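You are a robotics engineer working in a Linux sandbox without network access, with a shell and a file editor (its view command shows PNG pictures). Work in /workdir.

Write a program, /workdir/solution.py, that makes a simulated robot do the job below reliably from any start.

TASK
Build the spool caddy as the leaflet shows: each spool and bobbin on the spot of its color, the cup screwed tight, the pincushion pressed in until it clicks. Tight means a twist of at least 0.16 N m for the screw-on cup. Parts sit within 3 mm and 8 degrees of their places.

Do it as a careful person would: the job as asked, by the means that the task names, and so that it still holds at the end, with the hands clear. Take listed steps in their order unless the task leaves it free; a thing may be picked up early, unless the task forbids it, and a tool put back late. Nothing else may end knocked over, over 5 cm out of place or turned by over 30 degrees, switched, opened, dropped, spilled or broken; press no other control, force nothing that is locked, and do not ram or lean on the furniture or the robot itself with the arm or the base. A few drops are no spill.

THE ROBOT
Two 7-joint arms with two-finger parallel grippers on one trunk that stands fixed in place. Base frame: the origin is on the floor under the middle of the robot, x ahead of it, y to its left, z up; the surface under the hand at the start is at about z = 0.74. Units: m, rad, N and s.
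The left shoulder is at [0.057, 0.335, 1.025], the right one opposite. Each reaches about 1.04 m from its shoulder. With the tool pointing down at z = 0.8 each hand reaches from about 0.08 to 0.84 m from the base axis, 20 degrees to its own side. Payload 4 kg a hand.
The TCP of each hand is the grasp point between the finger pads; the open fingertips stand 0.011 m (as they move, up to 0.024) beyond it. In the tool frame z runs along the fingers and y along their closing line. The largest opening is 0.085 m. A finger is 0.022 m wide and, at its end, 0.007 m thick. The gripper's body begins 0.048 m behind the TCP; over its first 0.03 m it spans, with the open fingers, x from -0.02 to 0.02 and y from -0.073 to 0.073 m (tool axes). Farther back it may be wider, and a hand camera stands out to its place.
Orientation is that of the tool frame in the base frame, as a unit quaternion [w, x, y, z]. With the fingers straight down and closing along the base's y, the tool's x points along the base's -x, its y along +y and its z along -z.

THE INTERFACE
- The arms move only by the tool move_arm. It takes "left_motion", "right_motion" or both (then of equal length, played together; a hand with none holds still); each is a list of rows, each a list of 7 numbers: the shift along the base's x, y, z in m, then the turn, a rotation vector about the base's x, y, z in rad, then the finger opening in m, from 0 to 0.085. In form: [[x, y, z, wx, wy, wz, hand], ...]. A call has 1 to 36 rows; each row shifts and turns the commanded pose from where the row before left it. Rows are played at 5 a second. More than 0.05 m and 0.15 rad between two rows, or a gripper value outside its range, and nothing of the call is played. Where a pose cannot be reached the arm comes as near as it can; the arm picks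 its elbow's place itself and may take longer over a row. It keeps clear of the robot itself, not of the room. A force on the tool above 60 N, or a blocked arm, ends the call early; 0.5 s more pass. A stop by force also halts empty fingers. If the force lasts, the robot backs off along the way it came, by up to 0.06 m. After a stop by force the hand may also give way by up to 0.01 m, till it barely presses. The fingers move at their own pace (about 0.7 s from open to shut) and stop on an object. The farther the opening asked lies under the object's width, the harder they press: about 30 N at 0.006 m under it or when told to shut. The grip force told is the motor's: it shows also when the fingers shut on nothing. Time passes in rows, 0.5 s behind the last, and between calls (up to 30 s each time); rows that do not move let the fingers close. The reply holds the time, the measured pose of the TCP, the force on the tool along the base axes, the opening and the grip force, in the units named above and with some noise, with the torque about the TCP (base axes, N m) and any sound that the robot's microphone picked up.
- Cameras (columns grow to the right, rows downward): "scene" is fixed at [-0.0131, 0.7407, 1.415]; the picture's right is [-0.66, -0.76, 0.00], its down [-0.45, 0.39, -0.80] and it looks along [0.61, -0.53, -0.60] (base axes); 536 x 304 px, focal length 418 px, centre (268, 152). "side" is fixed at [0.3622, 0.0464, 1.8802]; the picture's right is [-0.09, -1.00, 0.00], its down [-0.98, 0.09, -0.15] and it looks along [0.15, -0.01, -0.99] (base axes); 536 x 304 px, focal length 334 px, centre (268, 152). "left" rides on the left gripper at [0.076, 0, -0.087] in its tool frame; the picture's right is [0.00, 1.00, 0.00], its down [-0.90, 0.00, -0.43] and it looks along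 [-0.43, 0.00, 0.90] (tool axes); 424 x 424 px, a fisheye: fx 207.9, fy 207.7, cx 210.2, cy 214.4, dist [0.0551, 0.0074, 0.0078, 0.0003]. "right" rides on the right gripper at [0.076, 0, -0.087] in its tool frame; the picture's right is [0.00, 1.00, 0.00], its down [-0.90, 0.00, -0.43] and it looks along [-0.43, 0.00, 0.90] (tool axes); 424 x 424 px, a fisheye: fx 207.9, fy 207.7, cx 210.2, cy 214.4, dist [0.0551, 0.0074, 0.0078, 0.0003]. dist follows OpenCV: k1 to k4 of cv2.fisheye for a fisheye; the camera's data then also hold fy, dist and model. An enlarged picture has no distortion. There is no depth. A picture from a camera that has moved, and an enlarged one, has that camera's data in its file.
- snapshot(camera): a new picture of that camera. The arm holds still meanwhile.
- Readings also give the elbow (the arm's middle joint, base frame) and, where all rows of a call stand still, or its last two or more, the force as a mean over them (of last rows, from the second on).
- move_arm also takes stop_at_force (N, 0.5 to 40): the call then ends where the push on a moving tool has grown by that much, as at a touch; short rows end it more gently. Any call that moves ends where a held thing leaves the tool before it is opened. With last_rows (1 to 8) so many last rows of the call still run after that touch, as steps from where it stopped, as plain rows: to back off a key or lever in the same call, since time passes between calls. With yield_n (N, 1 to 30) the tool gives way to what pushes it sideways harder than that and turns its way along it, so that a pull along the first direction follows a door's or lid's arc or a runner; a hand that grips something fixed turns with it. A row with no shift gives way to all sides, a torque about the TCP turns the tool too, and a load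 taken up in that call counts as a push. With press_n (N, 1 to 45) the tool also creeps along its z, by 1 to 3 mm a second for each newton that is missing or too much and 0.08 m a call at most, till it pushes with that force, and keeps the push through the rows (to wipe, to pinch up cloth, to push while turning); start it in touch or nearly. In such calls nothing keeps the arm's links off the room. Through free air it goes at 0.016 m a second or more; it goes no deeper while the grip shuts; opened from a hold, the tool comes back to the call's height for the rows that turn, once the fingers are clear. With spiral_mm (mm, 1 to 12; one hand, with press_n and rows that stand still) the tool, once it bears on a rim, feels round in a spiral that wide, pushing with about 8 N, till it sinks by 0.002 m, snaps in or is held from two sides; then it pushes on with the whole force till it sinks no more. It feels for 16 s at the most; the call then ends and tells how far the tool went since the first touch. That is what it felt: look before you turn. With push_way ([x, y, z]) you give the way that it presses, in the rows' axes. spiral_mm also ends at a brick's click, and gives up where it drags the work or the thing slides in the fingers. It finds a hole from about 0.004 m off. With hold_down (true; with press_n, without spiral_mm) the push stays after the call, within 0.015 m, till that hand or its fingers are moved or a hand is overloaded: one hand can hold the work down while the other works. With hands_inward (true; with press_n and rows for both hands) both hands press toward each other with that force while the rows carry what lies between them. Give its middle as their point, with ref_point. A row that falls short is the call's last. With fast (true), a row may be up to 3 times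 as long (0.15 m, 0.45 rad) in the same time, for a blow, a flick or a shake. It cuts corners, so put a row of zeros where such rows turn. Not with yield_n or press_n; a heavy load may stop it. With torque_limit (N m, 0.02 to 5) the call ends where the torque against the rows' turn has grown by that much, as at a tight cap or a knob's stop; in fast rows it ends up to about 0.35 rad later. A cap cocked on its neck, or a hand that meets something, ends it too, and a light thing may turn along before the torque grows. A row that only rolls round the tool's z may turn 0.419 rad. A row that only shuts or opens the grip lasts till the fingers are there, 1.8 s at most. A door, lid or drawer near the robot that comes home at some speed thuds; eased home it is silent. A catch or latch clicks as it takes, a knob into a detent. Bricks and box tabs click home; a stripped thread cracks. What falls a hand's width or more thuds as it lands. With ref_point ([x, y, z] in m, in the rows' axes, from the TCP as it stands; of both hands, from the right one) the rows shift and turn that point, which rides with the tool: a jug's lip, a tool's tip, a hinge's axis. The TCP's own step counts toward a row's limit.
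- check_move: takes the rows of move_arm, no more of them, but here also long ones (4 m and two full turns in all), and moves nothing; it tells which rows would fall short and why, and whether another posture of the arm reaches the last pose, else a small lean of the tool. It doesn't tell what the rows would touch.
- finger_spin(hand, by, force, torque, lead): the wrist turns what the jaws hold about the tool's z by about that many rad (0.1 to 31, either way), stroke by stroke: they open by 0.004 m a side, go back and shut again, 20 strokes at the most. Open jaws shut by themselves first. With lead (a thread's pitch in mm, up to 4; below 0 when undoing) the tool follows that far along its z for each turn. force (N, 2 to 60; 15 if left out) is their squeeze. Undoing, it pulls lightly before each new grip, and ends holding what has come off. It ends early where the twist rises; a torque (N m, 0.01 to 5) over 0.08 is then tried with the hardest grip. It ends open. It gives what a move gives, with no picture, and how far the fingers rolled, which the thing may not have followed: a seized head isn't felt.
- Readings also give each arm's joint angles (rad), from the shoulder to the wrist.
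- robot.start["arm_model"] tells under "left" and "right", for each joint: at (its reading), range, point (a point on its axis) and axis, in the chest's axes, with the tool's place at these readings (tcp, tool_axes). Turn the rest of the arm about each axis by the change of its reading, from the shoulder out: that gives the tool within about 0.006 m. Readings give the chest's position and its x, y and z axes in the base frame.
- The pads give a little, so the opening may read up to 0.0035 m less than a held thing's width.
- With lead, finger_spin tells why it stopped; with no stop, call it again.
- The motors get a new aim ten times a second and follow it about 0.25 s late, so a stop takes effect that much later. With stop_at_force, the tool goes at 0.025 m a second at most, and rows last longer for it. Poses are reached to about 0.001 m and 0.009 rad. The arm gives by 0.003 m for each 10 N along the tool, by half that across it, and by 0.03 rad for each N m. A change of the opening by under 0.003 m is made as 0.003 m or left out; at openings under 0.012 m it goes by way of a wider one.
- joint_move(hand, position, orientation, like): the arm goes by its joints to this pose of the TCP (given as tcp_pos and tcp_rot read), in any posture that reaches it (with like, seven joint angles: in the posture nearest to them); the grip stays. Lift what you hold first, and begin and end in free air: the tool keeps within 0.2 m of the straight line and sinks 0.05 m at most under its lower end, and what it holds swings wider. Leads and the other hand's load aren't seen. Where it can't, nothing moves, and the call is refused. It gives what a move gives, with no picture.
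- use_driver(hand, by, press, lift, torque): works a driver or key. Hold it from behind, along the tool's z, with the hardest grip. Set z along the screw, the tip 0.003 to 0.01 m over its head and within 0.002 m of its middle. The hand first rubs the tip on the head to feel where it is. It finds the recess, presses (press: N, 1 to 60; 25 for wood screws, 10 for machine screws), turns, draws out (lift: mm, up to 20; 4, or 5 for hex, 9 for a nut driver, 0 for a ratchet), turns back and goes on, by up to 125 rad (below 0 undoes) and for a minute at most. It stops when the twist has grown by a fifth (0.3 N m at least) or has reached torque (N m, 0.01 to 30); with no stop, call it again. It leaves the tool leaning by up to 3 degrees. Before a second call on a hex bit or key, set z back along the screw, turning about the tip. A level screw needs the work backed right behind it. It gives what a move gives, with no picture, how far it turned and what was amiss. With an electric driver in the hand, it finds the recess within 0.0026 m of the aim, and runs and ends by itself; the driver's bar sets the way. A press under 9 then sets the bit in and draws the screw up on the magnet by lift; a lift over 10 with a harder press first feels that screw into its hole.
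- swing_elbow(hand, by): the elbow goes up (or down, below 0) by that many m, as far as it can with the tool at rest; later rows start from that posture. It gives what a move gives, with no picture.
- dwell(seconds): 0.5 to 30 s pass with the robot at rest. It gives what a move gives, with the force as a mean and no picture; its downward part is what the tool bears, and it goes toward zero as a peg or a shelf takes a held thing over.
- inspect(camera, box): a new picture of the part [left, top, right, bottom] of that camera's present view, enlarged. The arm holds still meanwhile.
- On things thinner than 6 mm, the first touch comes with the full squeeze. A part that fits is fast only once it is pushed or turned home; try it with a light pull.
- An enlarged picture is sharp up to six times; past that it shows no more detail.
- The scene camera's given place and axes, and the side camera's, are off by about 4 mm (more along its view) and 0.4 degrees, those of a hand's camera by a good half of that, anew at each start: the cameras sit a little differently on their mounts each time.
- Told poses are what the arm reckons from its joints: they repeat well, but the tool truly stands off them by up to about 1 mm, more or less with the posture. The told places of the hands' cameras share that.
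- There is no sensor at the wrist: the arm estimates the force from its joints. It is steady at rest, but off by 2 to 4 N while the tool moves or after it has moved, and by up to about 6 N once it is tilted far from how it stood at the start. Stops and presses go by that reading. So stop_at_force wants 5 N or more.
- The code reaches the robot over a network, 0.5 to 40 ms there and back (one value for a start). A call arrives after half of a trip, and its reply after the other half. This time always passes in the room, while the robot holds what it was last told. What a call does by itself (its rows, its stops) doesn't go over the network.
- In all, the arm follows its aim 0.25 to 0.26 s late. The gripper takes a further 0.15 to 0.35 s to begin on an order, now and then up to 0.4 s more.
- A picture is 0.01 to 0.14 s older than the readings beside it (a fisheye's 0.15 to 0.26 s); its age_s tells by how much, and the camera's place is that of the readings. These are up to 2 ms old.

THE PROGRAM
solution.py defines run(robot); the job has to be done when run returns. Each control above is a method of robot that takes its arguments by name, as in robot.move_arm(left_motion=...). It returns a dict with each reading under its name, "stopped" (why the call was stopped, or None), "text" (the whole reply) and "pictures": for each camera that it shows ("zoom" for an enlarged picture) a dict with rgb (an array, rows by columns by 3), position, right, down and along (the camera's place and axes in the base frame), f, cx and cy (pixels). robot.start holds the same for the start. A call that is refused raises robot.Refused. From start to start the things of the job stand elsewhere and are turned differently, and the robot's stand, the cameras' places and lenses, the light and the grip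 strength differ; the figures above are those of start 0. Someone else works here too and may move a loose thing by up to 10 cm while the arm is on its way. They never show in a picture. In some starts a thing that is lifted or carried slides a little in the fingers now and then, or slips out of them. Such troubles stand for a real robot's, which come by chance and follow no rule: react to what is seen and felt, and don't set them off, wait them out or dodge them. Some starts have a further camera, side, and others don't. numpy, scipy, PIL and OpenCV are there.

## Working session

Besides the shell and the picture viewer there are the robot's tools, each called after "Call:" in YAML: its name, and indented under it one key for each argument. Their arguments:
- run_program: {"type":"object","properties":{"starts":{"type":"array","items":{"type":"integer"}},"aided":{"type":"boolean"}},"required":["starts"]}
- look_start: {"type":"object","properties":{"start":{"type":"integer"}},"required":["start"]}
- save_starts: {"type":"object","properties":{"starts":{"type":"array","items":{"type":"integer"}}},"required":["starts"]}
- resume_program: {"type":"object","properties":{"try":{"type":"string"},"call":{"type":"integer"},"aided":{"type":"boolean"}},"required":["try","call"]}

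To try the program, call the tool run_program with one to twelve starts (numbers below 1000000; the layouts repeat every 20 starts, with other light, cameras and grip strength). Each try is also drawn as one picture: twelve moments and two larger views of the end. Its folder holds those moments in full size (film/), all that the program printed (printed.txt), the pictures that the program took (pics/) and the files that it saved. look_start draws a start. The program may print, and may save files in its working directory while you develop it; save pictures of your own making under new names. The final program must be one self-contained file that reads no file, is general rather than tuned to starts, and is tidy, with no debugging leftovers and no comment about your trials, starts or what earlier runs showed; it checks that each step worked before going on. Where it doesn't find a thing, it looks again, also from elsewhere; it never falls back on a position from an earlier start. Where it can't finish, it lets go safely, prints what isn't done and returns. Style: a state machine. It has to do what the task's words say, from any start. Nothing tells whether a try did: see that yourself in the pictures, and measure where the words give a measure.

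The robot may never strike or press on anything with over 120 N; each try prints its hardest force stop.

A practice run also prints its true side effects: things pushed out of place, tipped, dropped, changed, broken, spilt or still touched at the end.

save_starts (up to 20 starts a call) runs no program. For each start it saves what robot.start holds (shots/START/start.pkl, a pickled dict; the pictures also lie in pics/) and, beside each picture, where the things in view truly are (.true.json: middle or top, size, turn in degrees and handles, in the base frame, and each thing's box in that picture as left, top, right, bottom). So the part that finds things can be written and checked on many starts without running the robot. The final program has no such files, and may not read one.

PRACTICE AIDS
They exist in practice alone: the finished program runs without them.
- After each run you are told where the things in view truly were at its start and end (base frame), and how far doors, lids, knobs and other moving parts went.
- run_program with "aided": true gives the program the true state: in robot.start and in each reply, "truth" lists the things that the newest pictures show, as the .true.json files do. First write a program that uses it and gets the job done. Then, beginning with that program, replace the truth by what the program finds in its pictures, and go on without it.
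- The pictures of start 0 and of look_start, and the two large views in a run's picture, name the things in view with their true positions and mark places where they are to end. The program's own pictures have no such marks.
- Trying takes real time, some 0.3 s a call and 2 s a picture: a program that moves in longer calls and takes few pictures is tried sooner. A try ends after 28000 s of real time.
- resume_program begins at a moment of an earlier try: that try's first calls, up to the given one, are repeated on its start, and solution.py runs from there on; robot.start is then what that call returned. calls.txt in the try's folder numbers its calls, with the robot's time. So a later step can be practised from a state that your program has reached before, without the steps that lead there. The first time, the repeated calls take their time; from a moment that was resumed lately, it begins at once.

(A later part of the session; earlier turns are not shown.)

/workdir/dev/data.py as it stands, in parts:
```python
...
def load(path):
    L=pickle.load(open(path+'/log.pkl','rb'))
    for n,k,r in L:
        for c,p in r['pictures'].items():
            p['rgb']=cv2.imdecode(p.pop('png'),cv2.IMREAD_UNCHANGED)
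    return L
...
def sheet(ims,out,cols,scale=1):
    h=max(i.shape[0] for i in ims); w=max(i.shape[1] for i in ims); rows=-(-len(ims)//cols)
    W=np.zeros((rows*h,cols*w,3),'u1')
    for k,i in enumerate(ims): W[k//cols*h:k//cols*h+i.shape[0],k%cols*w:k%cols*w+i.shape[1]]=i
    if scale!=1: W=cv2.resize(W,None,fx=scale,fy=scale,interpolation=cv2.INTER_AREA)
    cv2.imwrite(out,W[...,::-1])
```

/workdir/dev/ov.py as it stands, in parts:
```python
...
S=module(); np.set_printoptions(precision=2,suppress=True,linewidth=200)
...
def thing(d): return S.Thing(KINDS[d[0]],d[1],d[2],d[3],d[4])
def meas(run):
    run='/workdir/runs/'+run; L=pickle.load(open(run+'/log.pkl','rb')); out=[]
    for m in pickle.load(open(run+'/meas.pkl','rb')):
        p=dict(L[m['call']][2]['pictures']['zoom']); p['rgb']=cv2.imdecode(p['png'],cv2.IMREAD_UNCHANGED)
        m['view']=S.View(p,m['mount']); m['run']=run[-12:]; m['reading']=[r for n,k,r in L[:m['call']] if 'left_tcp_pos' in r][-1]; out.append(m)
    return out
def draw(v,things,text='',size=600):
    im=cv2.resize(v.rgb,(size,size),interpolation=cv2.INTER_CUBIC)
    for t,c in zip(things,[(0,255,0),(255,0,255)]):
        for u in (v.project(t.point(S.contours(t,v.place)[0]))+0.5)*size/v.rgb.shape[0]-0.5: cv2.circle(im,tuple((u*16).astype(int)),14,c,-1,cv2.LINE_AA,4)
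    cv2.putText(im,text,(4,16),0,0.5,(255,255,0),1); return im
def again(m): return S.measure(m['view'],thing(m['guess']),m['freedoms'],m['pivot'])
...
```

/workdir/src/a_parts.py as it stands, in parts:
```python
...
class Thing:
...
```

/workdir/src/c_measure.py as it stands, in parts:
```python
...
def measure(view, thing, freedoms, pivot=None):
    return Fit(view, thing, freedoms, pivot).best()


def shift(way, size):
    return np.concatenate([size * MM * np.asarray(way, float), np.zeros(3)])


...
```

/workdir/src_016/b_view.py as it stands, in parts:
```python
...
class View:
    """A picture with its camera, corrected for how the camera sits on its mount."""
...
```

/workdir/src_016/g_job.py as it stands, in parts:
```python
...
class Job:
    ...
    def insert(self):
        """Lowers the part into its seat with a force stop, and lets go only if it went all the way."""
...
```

```bash
cd /workdir && cat src/g_job.py
```

```text
# ---------------------------------------------------------------- the job

PARK = np.array([0.42, 0.45, 1.08, 0.0, 0.25])
LOOKOUTS = ([PARK, (0.52, 0.1, 1.08, 0, 0.3), (0.72, 0.38, 1.08, 0, 0.3)],
            [(0.38, 0.2, 1.05, 1.2, 0), (0.66, 0.08, 1.08, -0.6, 0.35), (0.58, 0.5, 1.05, 0.9, 0.1)])
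X, Y = np.eye(3)[:2]
TOUCH, HARDEST_PUSH = 8, 52
TIGHT, TWIST_STOP = 0.2, 0.3
CLEAR_ENOUGH = 0.3
PATIENCE = 6


class State(Enum):
    SURVEY = auto()
    CALIBRATE = auto()
    CHOOSE = auto()
    APPROACH = auto()
    GRIP = auto()
    AIM = auto()
    INSERT = auto()
    SET_DOWN = auto()
    CHECK = auto()
    TURN_DECK = auto()
    SCREW = auto()
    PRESS = auto()
    RECOVER = auto()
    FINISH = auto()
    DONE = auto()


class Job:
    """The state machine: each state is a method that returns the next state."""

    def __init__(self, robot):
        readings = dict(robot.start)
        self.robot, self.scene = robot, Scene()
        self.hands = [Hand(robot, name, readings) for name in ("left", "right")]
        self.hand, self.part = self.hands[0], None
        self.pick = self.put = self.mouth = None
        self.tints, self.calibrated = {}, False
        self.done, self.failures, self.misses = set(), Counter(), 0

    def run(self):
        state = State.SURVEY
        while state is not State.DONE:
            try:
                state = getattr(self, state.name.lower())()
            except (Trouble, self.robot.Refused) as trouble:
                print(f"{state.name.lower()} ({self.part or 'table'}): {trouble}")
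                self.failures[self.part] += 1
                state = State.DONE if state is State.FINISH else State.RECOVER
                if self.failures[self.part] > PATIENCE + 3:
                    state = State.DONE
        undone = [str(part) for part in self.scene.parts if part not in self.done]
        print("Not done: " + ", ".join(undone) if undone else "The caddy is built.")

    # ------------------------------------------------------------ moves and looks

    def obstacles(self, margin=0.0):
        return self.scene.obstacles(margin=margin)

    def rise(self):
        """Straight up, gently at first, until the hand is free to travel."""
        hand = self.hand
        top = above(hand.pose, hand.balls(), self.obstacles())
        hand.go(*[at_height(top, hand.pose[2] + gain * MM) for gain in (4, 10, 20, 35)], hand.within_reach(top))

    def travel(self, goal, opening=None, margin=MAY_BE_MOVED):
        hand = self.hand
        if opening is not None:
            hand.opening = opening
        way = crossing(hand, goal, self.obstacles(margin))
        lengths = np.linalg.norm(np.diff(way, axis=0) / [0.04, 0.04, 0.04, 0.13, 0.13], axis=1).cumsum()
        rows = [way[min(np.searchsorted(lengths, length), len(way) - 1)] for length in np.arange(1, lengths[-1])]
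        first, last = ([corner] * 2 if np.abs(corner - end).max() > 5 * MM else []
                       for corner, end in ((way[0], hand.pose), (way[-1], goal)))
        hand.go(*first, *rows, *last, goal, rest=2)

    def use(self, hand):
        """Changes hands, with the other one out of the way."""
        if hand is not self.hand:
            self.park()
            self.hand = hand

    def park(self):
        hand = self.hand
        place = PARK * [1, hand.side, 1, 1, 1]
        if np.abs(hand.pose - place).max() > 0.02:
            self.travel(place, None if hand.load else 0.085)
            hand.raise_elbow()

    def painted(self, view, hand):
        picture = Painted(view, self.tints[hand])
        if hand.load:
            axes = view.told_axes @ hand.lens_axes.T
            picture.cover(hull_points(hand.load.moved(view.told_place - axes @ hand.CAMERA_AT, axes, np.zeros(3))))
        return picture

    def glance(self):
        """Checks in a wide picture that the things near the hand still stand where the map has them."""
        hand = self.hand
        picture = self.painted(hand.look(), hand)
        for thing in self.scene.on_table():
            if (thing.foot is not None and not thing.held and thing.kind is not LEAFLET
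                    and np.linalg.norm((thing.foot - hand.pose[:3])[:2]) < 0.25 and is_gone(thing, [picture])):
                self.scene.lose(thing)
                raise Trouble(f"the {thing} is no longer where it was")

    def look_at(self, thing, pose, opening=None, margin=MAY_BE_MOVED):
        if opening is not None:
            self.hand.opening = opening
        self.travel(viewpoint(self.hand, pose, thing, self.obstacles()), margin=margin)

    def locate(self, thing, doubt, height_doubt=0.4):
        """Measures a thing that is expected within about 2.5 times the doubt (mm) of its place."""
        kind, pivot = thing.kind, None
        freedoms = [shift(X, doubt), shift(Y, doubt), shift(UP, height_doubt)]
        if kind is PIN:
            pivot = thing.foot + PIN.entry / 2 * MM * UP
            freedoms += [spin(X, 0.04), spin(Y, 0.04)]
        elif kind in (BASE, DECK):
            freedoms.append(spin(UP, 0.015 * doubt))
        points = hull_points(thing)
        view = self.hand.zoom(np.concatenate([points + 2 * doubt * MM * way for way in (X, Y, -X, -Y)]))
        found = measure(view, thing, freedoms, pivot)
        if found.quality < CLEAR_ENOUGH:
            raise Trouble(f"the {thing} does not show where it was expected")
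        return found

    def measure_load(self):
        """Measures how the part sits between the fingers."""
        hand = self.hand
        held, at, (x, y, z) = hand.holding(), hand.read("tcp_pos"), hand.tool_axes().T
        freedoms = [shift(held.axis, 4), shift(np.cross(y, held.axis), 1),
                    spin(UP, 0.02) if held.kind is DECK else spin(y, 0.03), shift(y, 0.7)]
        points = hull_points(held)
        view = hand.zoom(np.concatenate([points + 3 * MM * held.axis, points - 8 * MM * held.axis]))
        found = measure(view, held, freedoms, at + 0.012 * z)
        if found.quality < CLEAR_ENOUGH:
            raise Trouble(f"the {held} does not show between the fingers")
        hand.load = in_tool_frame(found.thing, at, hand.tool_axes())

    def lower(self, pose):
        """Straight down on to a part with open fingers."""
        if self.hand.move(pose, stop_at_force=TOUCH):
            raise Trouble("the fingers met something on their way down")

    def shut(self, kind):
        self.hand.move(self.hand.pose, opening=0, rest=0)
        if not self.hand.grips(kind):
            raise Trouble(f"the fingers did not close on the {kind.name}")

    def release(self):
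        hand, part = self.hand, self.part
        part.take_place_of(replace(hand.holding(), axis=UP))
        part.held, hand.load = False, None
        hand.move(hand.pose, opening=open_to(part.kind), rest=0)

    # ------------------------------------------------------------ states

    def survey(self):
        """Maps the table with both hand cameras, and looks from further places for what is missing."""
        views = {hand: [] for hand in self.hands}
        for hand in self.hands:
            self.use(hand)
            self.park()
        for lookouts in LOOKOUTS:
            for hand in self.hands:
                self.use(hand)
                for pose in lookouts:
                    self.travel(np.array(pose) * [1, hand.side, 1, hand.side, 1])
                    views[hand].append(hand.look())
                self.tints.setdefault(hand, table_tint(views[hand]))
            missing = self.scene.update([self.painted(view, hand) for hand in self.hands for view in views[hand]])
            if not missing:
                break
        for hand in self.hands:
            if hand.load:
                self.use(hand)
                return State.AIM
        if self.scene.base.foot is None:
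            raise Trouble("the base is nowhere to be seen")
        return State.CHOOSE if self.calibrated else State.CALIBRATE

    def calibrate(self):
        """Finds how each camera sits on its hand, by looking at the base with the hand turned three ways."""
        base = self.scene.base
        for hand in self.hands[::-1]:
            self.use(hand)
            bearing, distance = hand.bearing(base.foot), np.linalg.norm((base.foot - hand.shoulder)[:2])
            x, y, _ = hand.shoulder + np.clip(distance, 0.42, 0.6) * level(bearing)
            measurements = []
            for height, heading, tilt in ((1.04, -1.6, 0), (0.97, 0, 0.4 * ramp(distance, 0.62, 0.8)), (1.04, 1.6, 0)):
                self.travel(np.array([x, y, height, bearing + heading, tilt]))
                try:
                    measurements.append(self.locate(base, 4, 2))
                except Trouble:
                    self.scene.lose(base)
                    raise
            hand.mount, found = camera_mount(measurements)
            self.scene.move_base(found)
        self.calibrated = True
        return State.CHOOSE

    def choose(self):
        """Takes up the next part in the leaflet's order and plans the grip on it."""
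        scene = self.scene
        step = next((step for step in scene.steps if not self.done.issuperset(step)), [])
        parts = [part for part in step if part not in self.done and self.failures[part] < PATIENCE]
        if not parts:
            return State.FINISH
        for part in parts:
            self.part, self.misses = part, 0
            if part.foot is not None and not part.doubted:
                plan = plan_transfer(self.hands, part, scene.seat(part), scene.obstacles(part))
                if plan is None and part.kind is not PIN:
                    plan = plan_transfer(self.hands, part, scene.free_place(part), scene.obstacles(part))
                if plan:
                    self.use(plan.hand)
                    self.pick = self.put = plan.pick
                    return State.CHECK if part.fitted else State.APPROACH
        raise Trouble("it is not in sight or not in reach")

    def approach(self):
        part = self.part
        self.look_at(part, self.pick, open_to(part.kind))
        self.glance()
        try:
            found = self.locate(part, 4).thing
        except Trouble:
            self.scene.lose(part)
            raise
        at_grip = found.point(part.kind.tips_at * MM * UP)
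        part.foot, part.yaw = np.array([*at_grip[:2], part.foot[2]]), found.yaw
        return State.GRIP

    def grip(self):
        hand, part = self.hand, self.part
        pose = grip_poses(part.kind, part.foot, *self.pick[3:])
        self.travel(above(pose, hand.balls(), self.obstacles()), margin=0)
        self.lower(pose)
        self.shut(part.kind)
        load = in_tool_frame(part, hand.read("tcp_pos"), hand.tool_axes())
        hand.load, part.held = replace(load, foot=load.foot * [1, 0, 1], axis=unit(load.axis * [1, 0, 1])), True
        self.scene.slots.pop(part, None)
        self.rise()
        return State.AIM

    def aim(self):
        """Carries the part over its seat, and measures both the part and the seat."""
        hand, part, scene = self.hand, self.part, self.scene
        self.put = plan_put(hand, scene.seat(part), self.obstacles())
        if self.put is None or self.failures[part] >= PATIENCE:
            return State.SET_DOWN
        mark = scene.landmark(part)
        self.look_at(mark, self.put, margin=0 if self.misses else MAY_BE_MOVED)
        if not hand.grips(part.kind):
            raise Trouble("it has left the fingers")
        self.glance()
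        self.measure_load()
        found = self.locate(mark, 0.8 if mark.kind is PIN else 2).thing
        if mark is scene.deck:
            scene.deck.foot, scene.deck.yaw = np.array([*found.foot[:2], mark.foot[2]]), found.yaw
        elif mark.kind is not PIN:
            scene.move_base(replace(scene.base, foot=scene.base.foot + found.foot - mark.foot))
        self.mouth = scene.seat(part).foot + part.kind.entry * MM * UP
        if mark.kind is PIN:
            self.mouth[:2] = found.point(PIN.height * MM * UP)[:2]
        return State.INSERT

    def insert(self):
        """Lowers the part into its seat with a force stop, and lets go only if it went all the way."""
        hand, part, kind = self.hand, self.part, self.part.kind
        rest = self.scene.seat(part).foot + kind.proud * MM * UP
        mouth = self.mouth + (self.misses > 1) * MM * level(2.4 * self.misses)

        def pose(foot):
            return hand.poses_for(foot, self.put[3])

        over = pose(mouth + TRAVEL_GAP * UP)
        self.travel(at_height(over, max(over[2], clear_height(over, hand.balls(), self.obstacles()))), margin=0)
        if not hand.move(pose(mouth + 4 * MM * UP), stop_at_force=TOUCH):
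            error = (mouth - hand.holding().foot) * [1, 1, 0]
            engaged = mouth + min(rest[2] - mouth[2] + 2 * MM, 0) * 0.25 * UP
            hand.move(*[pose(foot + error) for foot in (mouth + 2 * MM * UP, engaged, rest - 1.5 * MM * UP)],
                      step=4 * MM, stop_at_force=TOUCH)
        if not hand.grips(kind):
            raise Trouble("it has left the fingers")
        if hand.holding().foot[2] - rest[2] > min(2.5 * MM, 0.6 * (mouth[2] - rest[2])):
            self.rise()
            self.misses += 1
            if self.misses % 4 == 0:
                raise Trouble("it does not go into its seat")
            return State.AIM
        self.release()
        part.foot, part.fitted = rest, True
        self.rise()
        return State.CHECK

    def set_down(self):
        """Stands the held part on a clear patch of the table, to be taken afresh."""
        hand, part = self.hand, self.part
        goal = self.scene.free_place(part)
        pose = plan_put(hand, goal, self.obstacles())
        if pose is None:
            pose = hand.poses_for(goal.foot, hand.bearing(goal.foot))
        self.travel(above(pose, hand.balls(), self.obstacles()))
        self.glance()
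        hand.move(at_height(pose, pose[2] - 3 * MM), stop_at_force=TOUCH)
        self.release()
        part.foot[2] = TABLE
        self.rise()
        return State.CHOOSE

    def check(self):
        """Looks whether the part stays in its seat."""
        part = self.part
        self.look_at(part, grip_poses(part.kind, part.foot, *self.put[3:]), margin=0)
        found = self.locate(part, 1, 1.5).thing
        if np.linalg.norm(found.foot - part.foot) > 3 * MM:
            raise Trouble("it does not sit in its place")
        if part.kind is DECK:
            part.yaw = found.yaw
            if abs(wrap(part.yaw - self.scene.seat(part).yaw)) > 0.04:
                return State.TURN_DECK
        if part.kind in (CUP, CUSHION):
            return State.SCREW if part.kind is CUP else State.PRESS
        self.done.add(part)
        return State.CHOOSE

    def take_hold(self, part):
        """Lowers the open hand round a part on the rod. Returns the headings through which it can turn."""
        hand, poses = plan_strokes(self.hands, part.kind, part.foot, self.scene.obstacles(part))
        self.use(hand)
        self.put = poses[len(poses) // 2]
        self.look_at(part, self.put, open_to(part.kind))
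        found = self.locate(part, 1, 3 if part.kind is CUP else 0.4).thing
        part.foot[2] = max(found.foot[2], self.scene.seat(part).foot[2])
        self.scene.move_base(replace(self.scene.base, foot=self.scene.base.foot + found.foot - part.foot))
        self.put = grip_poses(part.kind, part.foot, *self.put[3:])
        self.travel(above(self.put, hand.balls(), self.obstacles()), margin=0)
        self.lower(self.put)
        return max(poses[0, 3], self.put[3] - 2.2), min(poses[-1, 3], self.put[3] + 2.2)

    def swing(self, part, heading, sink=0.0, **options):
        """Turns the hand about the rod to a heading."""
        hand = self.hand
        count = math.ceil(abs(heading - hand.pose[3]) / 0.135) + 2
        poses = grip_poses(part.kind, part.foot, np.linspace(hand.pose[3], heading, count), self.put[4])
        poses[:, 2] -= np.linspace(0, sink, count)
        return hand.move(*poses[1:], **options)

    def turn_deck(self):
        """Turns the deck by its hub until its colours lie as in the leaflet."""
        deck = self.part
        low, high = self.take_hold(deck)
        hand = self.hand
        angle = np.clip(wrap(self.scene.seat(deck).yaw - deck.yaw), low - high, high - low)
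        self.swing(deck, (low + high - angle) / 2)
        self.shut(DECK)
        self.swing(deck, (low + high + angle) / 2)
        hand.move(hand.pose, opening=open_to(DECK), rest=0)
        deck.yaw += angle
        self.put = hand.pose
        self.rise()
        self.failures[deck] += 0.5
        return State.CHECK if self.failures[deck] < PATIENCE else State.FINISH

    def screw(self):
        """Screws the cup down, stroke by stroke, until it bears the twist twice in a row."""
        cup, seat = self.part, self.scene.seat(self.part)
        low, high = self.take_hold(cup)
        hand, lead = self.hand, THREAD_PITCH / (2 * np.pi)
        turned, proofs = 0.0, 0
        while proofs < 2:
            if turned * lead > 2 * CUP.proud * MM:
                raise Trouble("it does not come tight")
            if hand.pose[3] < low + 0.6 or not turned:
                self.swing(cup, high)
            self.shut(CUP)
            start = hand.pose[3]
            if proofs or self.swing(cup, low, (start - low) * lead, torque_limit=TWIST_STOP):
                self.swing(cup, hand.pose[3] - 0.08)
            twist = hand.read("wrist_torque")[2]
            hand.move(hand.pose, opening=open_to(CUP), rest=0)
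            proofs = proofs + 1 if twist - hand.read("wrist_torque")[2] > TIGHT else 0
            turned += start - hand.pose[3]
            cup.foot[2] = max(cup.foot[2] - (start - hand.pose[3]) * lead, seat.foot[2])
        self.put = hand.pose
        self.rise()
        self.look_at(cup, self.put, margin=0)
        cup.foot[2] = self.locate(cup, 0.5, 3).thing.foot[2]
        if cup.foot[2] - seat.foot[2] > 2 * MM:
            raise Trouble("it binds before it is down")
        cup.foot = seat.foot
        self.done.add(cup)
        return State.CHOOSE

    def press(self):
        """Presses on the pincushion with the shut fingertips, harder and harder until it clicks."""
        hand, cushion = self.hand, self.part
        pose = np.array([0, 0, 0, *self.put[3:]])
        x, _, z = frames(pose).T
        pose[:3] = cushion.point(CUSHION.height * MM * UP) - fingertip(0) * z + np.clip(60 * pose[4], -8, 8) * MM * x
        self.travel(at_height(pose, pose[2] + 0.03), opening=0, margin=0)
        idle = hand.read("contact_force")[2]
        hand.move(at_height(pose, pose[2] - 4 * MM), stop_at_force=TOUCH)
        for _ in range(25):
            if hand.readings.get("heard") or hand.read("contact_force")[2] - idle > HARDEST_PUSH:
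                break
            hand.move(at_height(hand.pose, hand.pose[2] - 2.5 * MM))
        clicked = hand.readings.get("heard")
        hand.move(at_height(pose, pose[2] + 0.01), step=0.01)
        self.rise()
        if not clicked:
            raise Trouble("no click was heard")
        cushion.foot = self.scene.seat(cushion).foot
        self.done.add(cushion)
        return State.CHOOSE

    def recover(self):
        """Gets the hand clear, with the part if it still holds it, and has the table surveyed again."""
        hand, part = self.hand, self.part
        if hand.load and not hand.grips(part.kind):
            hand.load, part.held, part.foot = None, False, None
        if not hand.load:
            hand.move(hand.pose, opening=max(hand.opening, open_to(part.kind) if part else 0), rest=0)
        if clear_height(hand.pose, hand.balls(), self.obstacles()) > hand.pose[2]:
            self.rise()
        return State.SURVEY if self.failures[part] <= PATIENCE else State.FINISH

    def finish(self):
        if self.hand.load:
            self.set_down()
        self.park()
        return State.DONE


def run(robot):
    Job(robot).run()
```

```bash
cd /workdir && cat dev/rec.py dev/tail.py dev/ed.py dev/lg.sh dev/ov.py dev/dd.py dev/data.py; ls dev tmp runs
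```

```text
import pickle, time, traceback
LOG = open('log.txt', 'w')
def say(*a): LOG.write(" ".join(map(str,a))+"\n"); LOG.flush()
class Rec:
    def __init__(s, r):
        s._r = r; s.start = r.start; s.Refused = r.Refused; s.log = [('start', {}, r.start)]
    def __getattr__(s, name):
        f = getattr(s._r, name)
        def call(**k):
            r = f(**k); s.log.append((name, k, r))
            if 'left_tcp_pos' in r:
                h = k.get('hand') or ('left' if 'left_motion' in k else 'right')
                ex = {a: b for a, b in k.items() if 'motion' not in a and a != 'hand'}
                say(f"  #{len(s.log)-1} {name} {h[0]} n={len(k.get(h+'_motion',[]))} {ex or ''} t={r['time']} p{r[h+'_tcp_pos']} F{r[h+'_contact_force']} Tz{r[h+'_wrist_torque'][2]} op{r[h+'_opening']} g{r[h+'_grip_force']} q{np.round(r[h+'_joint angles'],2).tolist()} {r['stopped'] or ''} {r.get('heard') or ''}")
            else: say(f"  #{len(s.log)-1} {name} {k}")
            return r
        return call
    def save(s):
        out=[]
        for n,k,r in s.log:
            r=dict(r); pics={}
            for c,p in r.get('pictures',{}).items():
                p=dict(p); p['png']=cv2.imencode('.png',p.pop('rgb'))[1]; pics[c]=p
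            r['pictures']=pics; out.append((n,k,r))
        pickle.dump(out, open('log.pkl', 'wb'))
_run=run
def run(robot):
    rec=Rec(robot); job=Job(rec); MEAS=[]; g=globals()
    _measure=g['measure']; _print=print
    def measure(view,thing,freedoms,pivot=None):
        m=_measure(view,thing,freedoms,pivot); t=m.thing
        d=lambda t:(t.kind.name,t.colour,t.foot.copy(),t.yaw,t.axis.copy())
        MEAS.append(dict(call=len(rec.log)-1,state=job.state,hand=job.hand.name,mount=job.hand.mount.copy(),guess=d(thing),found=d(t),quality=m.quality,freedoms=np.array(freedoms),pivot=pivot))
        say(f"    M {thing} q={m.quality:.2f} d={np.round((t.foot-thing.foot)*1000,1).tolist()} at={np.round(t.foot,4).tolist()} ax={np.round(t.axis[:2],3).tolist()} dyaw={wrap(t.yaw-thing.yaw):.3f}")
        return m
    g['measure']=measure
    g['print']=lambda *a:(_print(*a),say('!!',*a))
    def traced(name,f):
        def call():
            job.state=name; h=job.hand
            say(f"== {name} {job.part} {h.name}"+(f" load z={h.holding().foot[2]:.4f}" if h.load else ''))
            r=f()
            if name=='calibrate': say('   mounts',[np.round(x.mount*1000,1).tolist() for x in job.hands],job.scene.base.foot,job.scene.base.yaw)
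            if name=='survey': say('   map',[(str(t),None if t.foot is None else np.round(t.foot[:2],3).tolist()) for t in job.scene.on_table()])
            return r
        return call
    for s in State:
        n=s.name.lower()
        if n!='done': setattr(job,n,traced(n,getattr(job,n)))
    _release=job.release
    def release():
        say(f"    R {job.part} dz={(job.hand.holding().foot-job.scene.seat(job.part).foot)*1000}") if job.scene.deck.foot is not None else 0
        _release()
    job.release=release
    try: job.run()
    except Exception: say(traceback.format_exc()); raise
    finally:
        rec.save(); pickle.dump(MEAS,open('meas.pkl','wb'))
def sub(path,a,b):
    path='/workdir/src/'+path; s=open(path).read(); assert s.count(a)==1,(path,s.count(a),a); open(path,'w').write(s.replace(a,b,1))
def between(path,a,b,new):
    path='/workdir/src/'+path; s=open(path).read(); i=s.index(a); j=s.index(b,i) if b else len(s); open(path,'w').write(s[:i]+new+s[j:])
#!/bin/sh
# compact log: lg.sh run from to
sed -n "${2:-1},${3:-\$}p" /workdir/runs/$1/log.txt | grep -v "inspect\|snapshot" | sed -E 's/ q\[[^]]*\]//; s/move_arm //; s/stopped in row ([0-9]+) \([a-z]+ hand\): /STOP\1 /; s/the force on the tool changed.*/force/; s/; the commanded pose is now.*//; s/stop_at_force/saf/' | cut -c1-170
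# overlays of logged measurements: ov.py kinds runs... 
import sys,pickle; sys.path.insert(0,'/workdir/dev')
from data import *
S=module(); np.set_printoptions(precision=2,suppress=True,linewidth=200)
KINDS={k.name:k for k in vars(S).values() if isinstance(k,S.Kind)}
def thing(d): return S.Thing(KINDS[d[0]],d[1],d[2],d[3],d[4])
def meas(run):
    run='/workdir/runs/'+run; L=pickle.load(open(run+'/log.pkl','rb')); out=[]
    for m in pickle.load(open(run+'/meas.pkl','rb')):
        p=dict(L[m['call']][2]['pictures']['zoom']); p['rgb']=cv2.imdecode(p['png'],cv2.IMREAD_UNCHANGED)
        m['view']=S.View(p,m['mount']); m['run']=run[-12:]; m['reading']=[r for n,k,r in L[:m['call']] if 'left_tcp_pos' in r][-1]; out.append(m)
    return out
def draw(v,things,text='',size=600):
    im=cv2.resize(v.rgb,(size,size),interpolation=cv2.INTER_CUBIC)
    for t,c in zip(things,[(0,255,0),(255,0,255)]):
        for u in (v.project(t.point(S.contours(t,v.place)[0]))+0.5)*size/v.rgb.shape[0]-0.5: cv2.circle(im,tuple((u*16).astype(int)),14,c,-1,cv2.LINE_AA,4)
    cv2.putText(im,text,(4,16),0,0.5,(255,255,0),1); return im
def again(m): return S.measure(m['view'],thing(m['guess']),m['freedoms'],m['pivot'])
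if __name__=='__main__':
    ims=[]
    for run in sys.argv[3:]:
        ms=[m for m in meas(run) if m['guess'][0] in sys.argv[1].split(',')][:int(sys.argv[2])]
        for m in ms:
            r=again(m); ims.append(draw(m['view'],[r.thing],f"{m['run']} #{m['call']} {m['state']} q{r.quality:.2f} {(r.thing.foot-m['guess'][2])*1000}",480))
    sheet(ims,'/workdir/tmp/a.png',4)
import sys,pickle,os; sys.path.insert(0,'/workdir/dev')
from data import *
S=module(); np.set_printoptions(precision=3,suppress=True,linewidth=200)
RUNS=['017_start13','017_start15','017_start16','018_start14','018_start17','018_start18','018_start19']
KINDS={k.name:k for k in vars(S).values() if isinstance(k,S.Kind)}
_c={}
def get(run):
    if run not in _c: _c[run]=(pickle.load(open(f'/workdir/runs/{run}/log.pkl','rb')),pickle.load(open(f'/workdir/runs/{run}/drops.pkl','rb')))
    return _c[run]
def view(run,call,mount):
    p=dict(next(iter(get(run)[0][call][2]['pictures'].values()))); p['rgb']=cv2.imdecode(p['png'],cv2.IMREAD_UNCHANGED); return S.View(p,mount)
def drops():
    for run in RUNS:
        for d in get(run)[1]['drops']:
            if 'at' in d: yield run,d
import pickle,glob,cv2,numpy as np,sys,types
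def load(path):
    L=pickle.load(open(path+'/log.pkl','rb'))
    for n,k,r in L:
        for c,p in r['pictures'].items():
            p['rgb']=cv2.imdecode(p.pop('png'),cv2.IMREAD_UNCHANGED)
    return L
def survey_dir(i): return f'/workdir/runs/{"011" if i<10 else "012"}_start{i}'
def truth(L):
    T={}
    for n,k,r in L:
        for t in r.get('truth') or []: T[(t['name'],tuple(t['centre']))]=t
    return list(T.values())
def module(*parts):
    m=types.ModuleType('S'); sys.modules['S']=m
    for f in sorted(glob.glob('/workdir/src/*.py')):
        if not parts or f.split('/')[-1][0] in parts: exec(compile(open(f).read(),f,'exec'),m.__dict__)
    return m
def sheet(ims,out,cols,scale=1):
    h=max(i.shape[0] for i in ims); w=max(i.shape[1] for i in ims); rows=-(-len(ims)//cols)
    W=np.zeros((rows*h,cols*w,3),'u1')
    for k,i in enumerate(ims): W[k//cols*h:k//cols*h+i.shape[0],k%cols*w:k%cols*w+i.shape[1]]=i
    if scale!=1: W=cv2.resize(W,None,fx=scale,fy=scale,interpolation=cv2.INTER_AREA)
    cv2.imwrite(out,W[...,::-1])
dev:
bias.py
data.py
dd.py
dropdata.py
drops.py
e1.py
e2.py
e3.py
e4.py
e5.py
e6.py
e7.py
ed.py
k0.py
lg.sh
ov.py
prof.py
rec.py
regress.py
skip.py
steep.py
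tail.py
v0.py
x0.py
x1.py

runs:
002_start0
003_start0
004_start0
005_start0
006_start0
007_start0
008_start0
009_start0
010_start0
010_start1
011_start0
011_start1
011_start2
011_start3
011_start4
011_start5
011_start6
011_start7
011_start8
011_start9
012_start10
012_start11
012_start12
012_start13
012_start14
012_start15
012_start16
012_start17
012_start18
012_start19
013_start0
014_start0
015_start0
015_start1
015_start2
016_start0
016_start1
016_start10
016_start11
016_start12
016_start3
016_start4
016_start5
016_start6
016_start7
016_start8
016_start9
017_start13
017_start14
017_start15
017_start16
018_start14
018_start17
018_start18
018_start19
019_start16
019_start19

tmp:
M.pkl
a.png
a.py
a0.png
a10.png
b.png
c1.py
c2.py
d1.py
d2.py
e1.py
e2.py
g.py
h1.py
h2.py
h3.py
l1.py
m1.py
map0.pkl
map1.pkl
map10.pkl
map11.pkl
map12.pkl
map13.pkl
map14.pkl
map15.pkl
map16.pkl
map17.pkl
map18.pkl
map19.pkl
map2.pkl
map3.pkl
map4.pkl
map5.pkl
map6.pkl
map7.pkl
map8.pkl
map9.pkl
mock.py
mont.py
o1
o2
p1.py
p2.py
scenes0.png
scenes1.png
stats.py
t1.py
t2.py
t3.py
```

```bash
cd /workdir && cat dev/prof.py dev/dropdata.py dev/regress.py dev/steep.py | head -230; cat tmp/mock.py
```

```text
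# (radius,height) edge maps of a kind, averaged over logged measurements
import sys; sys.path.insert(0,'/workdir/dev')
from bias import *
def collect(runs):
    out=[]
    for run in runs:
        ms=meas(run); recal(ms)
        out+=[m for m in ms if m['state']!='calibrate']
    return out
def emap(ms,R,H,half):
    acc=np.zeros((len(H),len(R)))
    for m in ms:
        t=again(m).thing; v=m['view']
        if m['pivot'] is None: t.foot[2]=m['guess'][2][2]
        im=S.shades(v,1.0); gx,gy=cv2.Sobel(im,cv2.CV_32F,1,0)/8,cv2.Sobel(im,cv2.CV_32F,0,1)/8
        eye=(v.place-t.foot)@t.frame(); f=np.arctan2(eye[1],eye[0])
        a=f+{'near':np.linspace(-1.2,1.2,30),'far':np.pi+np.linspace(-1.2,1.2,30),'all':np.linspace(0,6.2,50)}[half]
        for i,h in enumerate(H):
            P=R[:,None,None]*1e-3*S.level(a)+h*1e-3*S.UP
            px=v.project(t.point(P)); n=S.unit(v.project(t.point(P+1e-4*S.level(a+np.pi/2)))-px)[...,::-1]*[1,-1]
            g=np.linalg.norm(S.sample(gx,px)*n[...,:1]+S.sample(gy,px)*n[...,1:],axis=-1)
            acc[i]+=np.minimum(g,0.03).mean(1)
    return acc/len(ms)
if __name__=='__main__':
    ms=collect(['015_start0','015_start2']); ims=[]
    for kind,states,r0,r1,h0,h1 in [('cup','approach,check,screw',16,27,8,33),('column','approach,check',2,20,65,90),('column','approach,check',8,20,-3,22),('spool','approach,check',2,18,30,48),('pincushion','approach,aim',2,30,15,42),('bobbin','approach,check',1,13,-3,15)]:
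        sel=[m for m in ms if m['guess'][0]==kind and m['state'] in states.split(',')][:8]
        R=np.arange(r0,r1,0.1); H=np.arange(h1,h0,-0.25)
        for half in ('all','near'):
            a=emap(sel,R,H,half); im=cv2.resize((np.clip(a/0.028,0,1)*255).astype('u1'),(460,460),interpolation=cv2.INTER_LINEAR); im=cv2.applyColorMap(im,cv2.COLORMAP_VIRIDIS)[...,::-1].copy()
            for r in range(r0,r1,2): x=int((r-r0+.05)/(r1-r0)*460); cv2.line(im,(x,445),(x,460),(255,255,255)); cv2.putText(im,str(r),(x+2,456),0,0.35,(255,255,255))
            for h in range(h1,h0,-2): y=int((h1-h+.12)/(h1-h0)*460); cv2.line(im,(0,y),(8,y),(255,255,255)); cv2.putText(im,str(h),(10,y+4),0,0.35,(255,255,255))
            cv2.putText(im,f'{kind} {half} {len(sel)}',(200,14),0,0.5,(255,80,80)); ims.append(im)
    sheet(ims,'/workdir/tmp/a.png',4)
def run(robot):
    rec=Rec(robot); job=Job(rec); rng=np.random.default_rng(int(robot.start['left_tcp_pos'][0]*1e4)); INFO=[]
    over=lambda p:p in (job.scene.pins[4],job.scene.spools[0],job.scene.bobbins[1])
    try:
        job.survey(); job.calibrate(); sc=job.scene
        parts=[sc.pins[0],sc.pins[4],sc.spools[1],sc.spools[3],sc.spools[0],sc.bobbins[2],sc.bobbins[4],sc.bobbins[1],sc.column,sc.deck,sc.cup,sc.cushion]
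        for part in parts:
            try:
                job.part=part; plan=plan_transfer(job.hands,part,sc.seat(part),sc.obstacles(part))
                if plan is None: continue
                job.use(plan.hand); hand=job.hand; job.pick=plan.pick
                job.look_at(part,job.pick,open_to(part.kind)); f=job.locate(part,4).thing
                part.foot=np.array([*f.point(part.kind.tips_at*MM*UP)[:2],part.foot[2]]); job.grip()
                for _ in range(3000):
                    spot=np.array([rng.uniform(0.45,0.85),rng.uniform(-0.45,0.45),TABLE]); ob=job.obstacles()
                    if over(part): spot=sc.base.foot+0.05*level(rng.uniform(0,6.3))
                    elif (np.linalg.norm(ob[:,:2]-spot[:2],axis=1)-ob[:,2]).min()<0.07: continue
                    tilt=hand.pose[4]+(rng.uniform(0.7,1.5) if part.kind in (CUP,CUSHION,DECK) else rng.uniform(0,0.8))
                    pose=np.array([*spot[:2],0.8,hand.bearing(spot)+rng.uniform(-0.6,0.6),tilt]); pose=above(pose,hand.balls(),ob)
                    look=np.array([*(spot[:2]-0.03*level(hand.bearing(spot))[:2]),0.98,hand.bearing(spot),0.3])
                    if hand.ease(pose)>0.1 and hand.ease(look)>0.1 and tilt<1.4: break
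                job.travel(pose,margin=0)
                hand.move(hand.pose,opening=0.085,rest=1); hand.load=None; part.held=False; part.foot=None
                rec.dwell(seconds=5)
                info=dict(part=(part.kind.name,part.colour),hand=hand.name,spot=spot,tilt=tilt,calls=[],mount=hand.mount.copy())
                look=np.array([*(spot[:2]-0.03*level(hand.bearing(spot))[:2]),0.98,hand.bearing(spot),0.3]); job.travel(look,margin=0)
                r=rec.snapshot(camera=hand.name); info['calls'].append(len(rec.log)-1)
                name={PIN:'pin',SPOOL:'quilting',BOBBIN:'bobbin',COLUMN:'column',DECK:'deck',CUP:'cup',CUSHION:'pincushion'}[part.kind]
                known=[t.point(t.kind.height/2*MM*UP) for t in sc.standing() if t.kind is part.kind]+[i['at'] for i in INFO if 'at' in i and i['part'][0]==part.kind.name]
                ts=[t for t in r['truth'] if (name in t['name'].split() or name in t['name'] and part.kind is not PIN) and all(np.linalg.norm(k-t['centre'])>0.008 for k in known)]
                say('DROP',part,part.colour,np.round(spot,3),'tilt %.2f'%tilt,ts)
                if ts:
                    t=min(ts,key=lambda t:np.linalg.norm(np.array(t['centre'])-spot)); at=np.array(t['centre']); info.update(at=at,truth=t)
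                    sc.things.append(Thing(replace(SPOOL,radius=part.kind.height/2+5,height=50),foot=np.array([*at[:2],TABLE])))
                    for dh,tl in ((0,0.0),(1.3,0.3)):
                        b=hand.bearing(at)+dh; p=above(np.array([*(at[:2]-0.06*level(b)[:2]),at[2]+0.02,b,tl]),hand.balls(),job.obstacles())
                        if hand.ease(p)<0: continue
                        job.travel(p,margin=0); hand.look(); hand.zoom(at+ring(max(part.kind.height/2,part.kind.radius)*MM+0.012,0,8)); info['calls']+=[len(rec.log)-2,len(rec.log)-1]
                INFO.append(info)
            except (Trouble,robot.Refused) as e:
                say('!!',part,e); job.hand.load=None; part.held=False; job.hand.move(job.hand.pose,opening=0.085); job.rise()
        n=len(rec.log); sc.update=lambda pictures:[1]; job.survey(); INFO.append(dict(final=n))
    except Exception: say(traceback.format_exc()); raise
    finally:
        rec.save(); pickle.dump(dict(drops=INFO,tints={h.name:t for h,t in job.tints.items()},mounts={h.name:h.mount for h in job.hands},map=[(t.kind.name,t.colour,t.foot,t.yaw) for t in job.scene.things]),open('drops.pkl','wb'))
# re-run all logged measurements; compare with logged result (at the top for standing pins)
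import sys,time; sys.path.insert(0,'/workdir/dev')
from ov import *
from collections import defaultdict
Q=defaultdict(list); t0=time.time(); n=0
for run in sys.argv[1:]:
    for m in meas(run):
        held=m['state']=='aim' and m['pivot'] is not None and len(m['freedoms'])==4
        g=thing(m['guess']); own=np.zeros(3)
        if g.kind is S.PIN and not held: g.sunk=0.014; own=S.UP*(0.046 if m['state']=='approach' else 0.064)
        if m['guess'][0]=='base' or n>9999: continue
        try: r=S.measure(m['view'],g,m['freedoms'],m['pivot'])
        except S.Trouble as e: print(run,m['call'],e); continue
        n+=1; d=(r.thing.point(own)-thing(m['found']).point(own))*1000; e=(r.thing.foot-g.foot)*1000
        key=(m['guess'][0],'held' if held else m['state']); Q[key].append((r.quality,m['quality'],np.linalg.norm(d[:2]),d[2],np.linalg.norm(e[:2]),e[2],np.hypot(*r.thing.axis[:2])))
for k in sorted(Q):
    q=np.array(Q[k]); P=lambda i,p:np.percentile(q[:,i],p); print(*k,len(q),'q',P(0,[0,10,50]),'was',P(1,50).round(2),'dxy',P(2,[50,90]),'dz',P(3,[10,90]),'vs guess xy',P(4,[50,90]),'z',P(5,[10,50,90]),'lean',P(6,[50,90]) if k[0]=='pin' else '')
print((time.time()-t0)/n)
def ease(self, poses, parts=False):
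    axes = frames(poses)
    elbow, wrist = self.elbow_and_wrist(poses)
    span, forearm = np.linalg.norm(wrist, axis=-1), unit(wrist - elbow)
    hinge = unit(np.cross(axes[..., 2], forearm))
    bend = np.arccos(np.clip(dot(forearm, axes[..., 2]), -1, 1))
    twist = np.arccos(np.clip(dot(hinge, unit(np.cross(wrist, UP))), -1, 1))
    roll = np.arccos(np.clip(dot(hinge, axes[..., 1]), -1, 1))
    across = np.minimum(self.side * poses[..., 1], self.side * (wrist + self.shoulder)[..., 1])
    if parts: return span,bend,twist,roll
    return np.min([(self.SPAN - span) * 10, (span - 0.28) * 10, (across + 0.3) * 10, bend - 0.35, 1.9 - bend, 2.4 - twist, 2.6 - roll], axis=0)
Hand.ease=ease
def run(robot):
    rec=Rec(robot); job=Job(rec); rng=np.random.default_rng(int(robot.start['left_tcp_pos'][0]*1e4)); INFO=[]
    try:
        job.survey(); job.calibrate(); sc=job.scene; home={}
        for hand in job.hands:
            job.use(hand); job.park(); home[hand]=(hand.read('tcp_pos').tolist(),hand.read('tcp_rot').tolist(),hand.read('joint angles').tolist()); say('HOME',home[hand])
        def sample(hand,lo,hi,near=None):
            for _ in range(5000):
                spot=np.array([rng.uniform(0.35,0.9),hand.side*rng.uniform(-0.25,0.45),TABLE]); ob=job.obstacles()
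                if near is not None and (np.linalg.norm(ob[:,:2]-spot[:2],axis=1)-ob[:,2]).min()<0.09: continue
                pose=np.array([*spot[:2],0.78,hand.bearing(spot)+rng.uniform(-2.55,2.55),rng.uniform(lo,hi)])
                if hand.ease(pose)<0: continue
                if near is not None and clear_height(pose,hand.balls(),ob,0.002)>0.785: continue
                pose=above(pose,hand.balls(),ob)
                if hand.ease(pose)>0 and hand.ease(crossing(hand,pose,ob)).min()>-0.05: return pose
        for hand in job.hands[::-1]:
            job.use(hand)
            for i in range(24):
                pose=sample(hand,*((0.85,1.35) if i%2 else (-0.7,-0.2)))
                try: job.travel(pose,margin=0); ok='ok'
                except Trouble as e: ok='FAIL'
                say('POSE',hand.name[0],ok,np.round(pose-[0,0,0,hand.bearing(pose),0],2).tolist(),np.round(ease(hand,pose,True),2).tolist(),np.round(hand.read('joint angles'),2).tolist(),'elb %.2f'%(hand.read('elbow')[2]-hand.elbow_and_wrist(pose)[0][2]-hand.shoulder[2]),'err %.1f %.3f'%(1000*np.linalg.norm((hand.measured()-pose)[:3]),np.abs((hand.measured()-pose)[3:]).max()))
                if ok=='FAIL':
                    hand.move(at_height(hand.pose,1.0))
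                    p,o,q=home[hand]; hand.call('joint_move',hand=hand.name,position=p,orientation=o,like=q); hand.pose,hand.axes=hand.measured(),hand.tool_axes()
        for part in (sc.cup,sc.cushion,sc.deck):
            job.part=part; best=None
            for tilt in (-0.6,-0.45,-0.3,-0.15,0,0.2,0.4,0.6):
                for hand in job.hands:
                    picks=grip_poses(part.kind,part.foot,hand.bearing(part.foot)+HEADINGS,tilt); c=pose_costs(hand,picks,part.kind,part.foot,sc.obstacles(part))
                    if np.isfinite(c.min()) and best is None: best=hand,picks[np.argmin(c)]
            job.use(best[0]); hand=job.hand; job.pick=best[1]
            job.look_at(part,job.pick,open_to(part.kind)); f=job.locate(part,4).thing; part.foot=np.array([*f.foot[:2],TABLE]); job.grip(); job.measure_load()
            job.travel(np.array([0.6,0.06*hand.side,0.98,-1.57*hand.side,1.2]),margin=0)
            other=[h for h in job.hands if h is not hand][0]; held=hand.holding()
            for p in ([0.6,-0.2*hand.side,1.13,1.57*hand.side,0.9],[0.6,-0.27*hand.side,1.0,1.57*hand.side,1.1]):
                other.opening=0.085; other.move(np.array([0.6,-0.3*hand.side,1.13,1.0*hand.side,0.6]),np.array(p),rest=2); other.zoom(hull_points(held)+0); 
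                INFO.append(dict(kind=part.kind.name,call=len(rec.log)-1,mount=other.mount.copy(),foot=held.foot,axis=held.axis))
            other.move(np.array([0.6,-0.3*hand.side,1.13,1.0*hand.side,0.6]),PARK*[1,other.side,1,1,1])
            pose=sample(hand,1.2,1.35,True); job.travel(pose,margin=0); hand.move(at_height(pose,0.74),stop_at_force=8); held=hand.holding()
            hand.move(hand.pose,opening=0.085,rest=1); hand.load=None; part.held=False; part.foot=np.array([*held.point(0.015*UP)[:2],TABLE]); job.rise(); rec.dwell(seconds=4)
            say('REL',part,math.acos(held.axis[2]))
            for dh in (0,1.0):
                b=hand.bearing(part.foot)+dh; p=hand.within_reach(np.array([*(part.foot[:2]-0.06*level(b)[:2]),0.9,b,0.3])); job.travel(above(p-[0,0,0.07,0,0],hand.balls(),job.obstacles()),margin=0)
                hand.look(); hand.zoom(part.foot+ring(0.06,0.02,8)); INFO.append(dict(kind=part.kind.name,call=len(rec.log)-1,mount=hand.mount.copy(),foot=part.foot))
    except Exception: say(traceback.format_exc()); raise
    finally:
        rec.save(); pickle.dump(INFO,open('info.pkl','wb'))
import sys,time,pickle; sys.path.insert(0,'dev'); sys.path.insert(0,'tmp')
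from data import *
S=module(); np.set_printoptions(precision=3,suppress=True,linewidth=200)
from scipy.spatial.transform import Rotation as Rot
class Mock:
    class Refused(Exception): pass
    def __init__(s,i):
        s.start=load(survey_dir(i))[0][2]; s.r={k:v for k,v in s.start.items() if k!='pictures'}; s.calls=0; s.t=0; s.pics=0; s.spun=0; s.worst=9; s.ease=9
    def move_arm(s,**k):
        n='left' if 'left_motion' in k else 'right'; rows=np.array(k[n+'_motion']); s.calls+=1; s.t+=len(rows)*0.2+0.5; job=s.job
        assert len(rows)<=36 and np.linalg.norm(rows[:,:3],axis=1).max()<=0.05 and np.linalg.norm(rows[:,3:6],axis=1).max()<=0.15
        p=np.array(s.r[n+'_tcp_pos']); q=s.r[n+'_tcp_rot']; R=Rot.from_quat([*q[1:],q[0]]); stop=None; h=job.hand; assert h.name==n
        hd=h.pose[3]
        for r in rows:
            p=p+r[:3]; R=Rot.from_rotvec(r[3:6])*R; A=R.as_matrix(); hd+=S.wrap(np.arctan2(A[0,1],-A[1,1])-hd); pose=np.array([*p,hd,np.arctan2(A[2,0],-A[2,2])])
            c=S.clearance(pose,S.hand_balls(max(r[6],s.r[n+'_opening']) if not h.load else s.r[n+'_opening']),job.scene.obstacles(job.part))
            if c<0.001: print('  clash',job.part,round(c,4),pose)
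            e=h.ease(pose)
            if e<-0.1: print('  ease',job.part,round(e,2),pose)
            if 'torque_limit' in k:
                s.spun+=abs(r[5])
                if s.spun>40: stop='torque'; break
        q=R.as_quat(); s.r[n+'_tcp_pos']=p.tolist(); s.r[n+'_tcp_rot']=[q[3],*q[:3]]
        el,w=h.elbow_and_wrist(pose); s.r[n+'_elbow']=(el+h.shoulder).tolist(); f=w-el
        s.r[n+'_joint angles']=[0]*6+[(np.arctan2(f[1],f[0])-hd)*h.side]
        op=rows[-1,6]; s.r[n+'_opening']=op or job.part.kind.grip_width/1000; s.r[n+'_grip_force']=0 if op else 30
        return dict(s.r,stopped=stop,heard='snap' if 'stop_at_force' not in k else None)
    def swing_elbow(s,**k): return dict(s.r,stopped=None)
    def snapshot(s,camera):
        s.pics+=1; v=s.job.hand.expected_view(); return dict(pictures={camera:v.picture})
    def inspect(s,camera,box):
        assert min(box)>=0 and max(box)<=424; return dict(pictures={'zoom':s.snapshot(camera)['pictures'][camera]})
for i in map(int,sys.argv[1:]):
    M={(k,c):(f,y) for k,c,f,y in pickle.load(open(f'tmp/map{i}.pkl','rb'))}
    def find_all(things,pictures):
        for t in things: t.foot,t.yaw=M[t.kind.name,t.colour]; t.foot=t.foot.copy()
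        return []
    S.find_all=find_all; S.is_gone=lambda *a:False; S.table_tint=lambda v:np.zeros(2)
    def measure(view,thing,*a):
        u=view.project(S.hull_points(thing))
        if u.min()<5 or u.max()>419: print('  out of picture',thing,u.min(0),u.max(0))
        return S.Measurement(S.replace(thing),1,view,0,0,0)
    S.measure=measure; S.camera_mount=lambda ms:(np.zeros(6),ms[0].thing)
    m=Mock(i); m.job=S.Job(m); t0=time.time(); m.job.run(); print(i,m.calls,'calls',m.pics,'pics',round(m.t),'s; cpu',round(time.time()-t0),flush=True)
```

```bash
cd /workdir && cat > tmp/p3.py <<'E'
import sys,pickle; sys.path.insert(0,'dev')
from ov import *
ims=[]
for run in ('019_start16','019_start19'):
    L=pickle.load(open(f'runs/{run}/log.pkl','rb'))
    for i in pickle.load(open(f'runs/{run}/info.pkl','rb')):
        if i['kind']!='pincushion': continue
        p=dict(L[i['call']][2]['pictures']['zoom']); p['rgb']=cv2.imdecode(p['png'],cv2.IMREAD_UNCHANGED); v=S.View(p,i['mount'])
        ts=[]
        if 'axis' in i:
            t=S.Thing(S.CUSHION,'red',i['foot'],0,i['axis'])
            ts=[S.measure(v,t,[S.shift(S.X,2),S.shift(S.Y,2),S.shift(S.UP,2)]).thing]
        ims.append(draw(v,ts,run,560))
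sheet(ims,'tmp/a.png',4)
E
python3 tmp/p3.py
```

```text
(no output)
```

View /workdir/tmp/a.png

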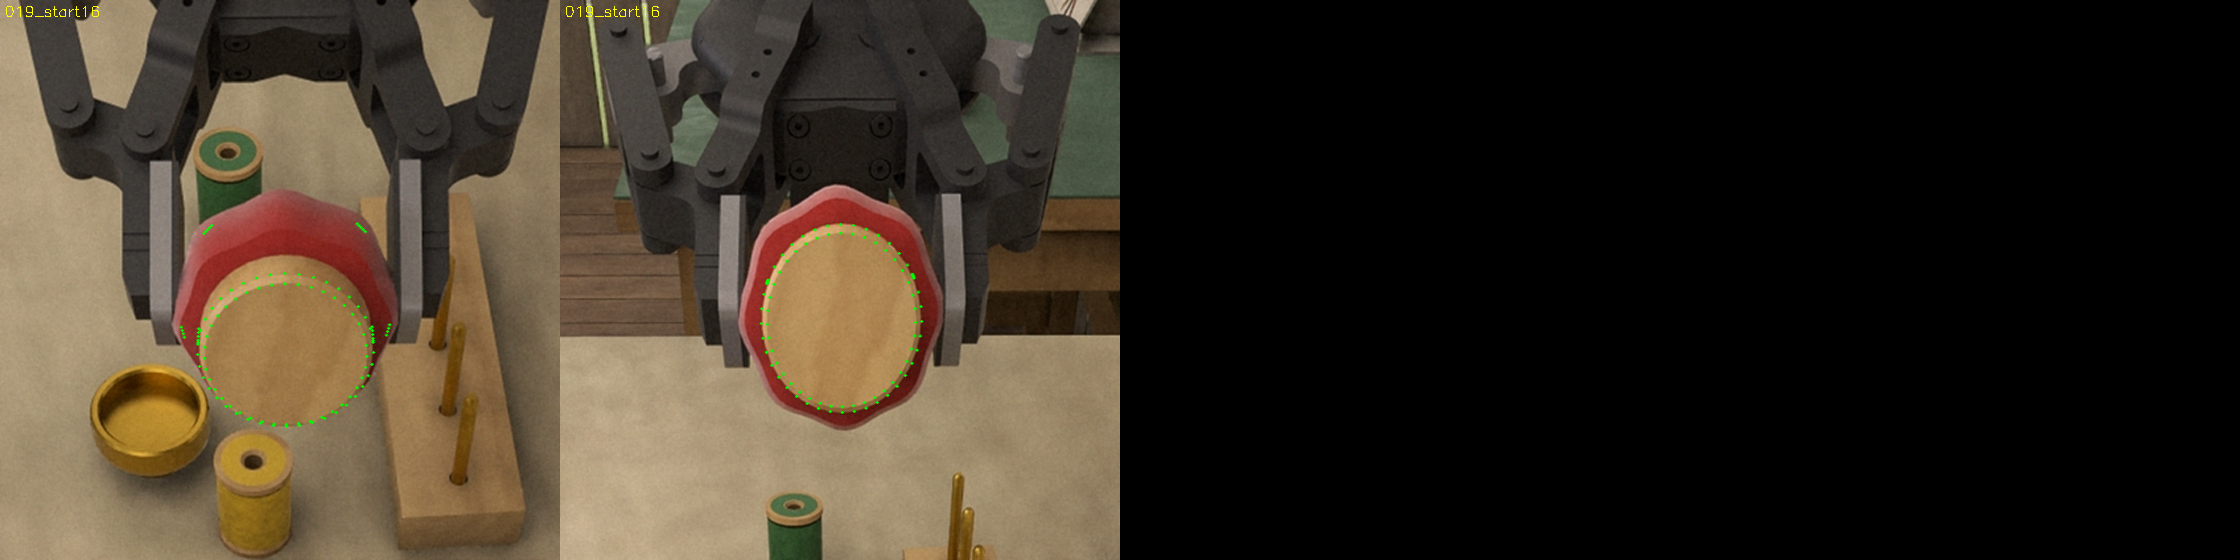

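```bash
cd /workdir && grep -n "CUSHION = \|CUP = " -A2 src_016/a_parts.py; cat > tmp/p4.py <<'E'
import sys,pickle; sys.path.insert(0,'dev')
from ov import *
import glob
ims=[]
for run in ('015_start0','015_start2','016_start1','016_start6','016_start7','016_start9','016_start11'):
    try: ms=[m for m in meas(run) if m['guess'][0]=='pincushion']
    except Exception as e: continue
    for m in ms[:4]:
        r=again(m); ims.append(draw(m['view'],[r.thing],f"{m['run']} {m['state']} q{r.quality:.2f} {(r.thing.foot-m['found'][2])*1000}",480))
sheet(ims[:12],'tmp/a.png',4)
E
python3 tmp/p4.py
```

```text
36:CUP = Kind("cup", 24.3, 28.7, 48.6, 13, 12, 7.6, (24, 14, 28.7), rims=((23.5, 28.7), (21.25, 28.7), (24.35, 27.3)),
37-           hems=((24.3, 15.5),))
38:CUSHION = Kind("pincushion", 26.5, 38, 52, 13, 9, 1.5, (23, 12, 30), rims=((7.57, 36.7),))
39-RACK = Kind("rack", 93, 20)
40-LEAFLET = Kind("leaflet", 212, 260)
```

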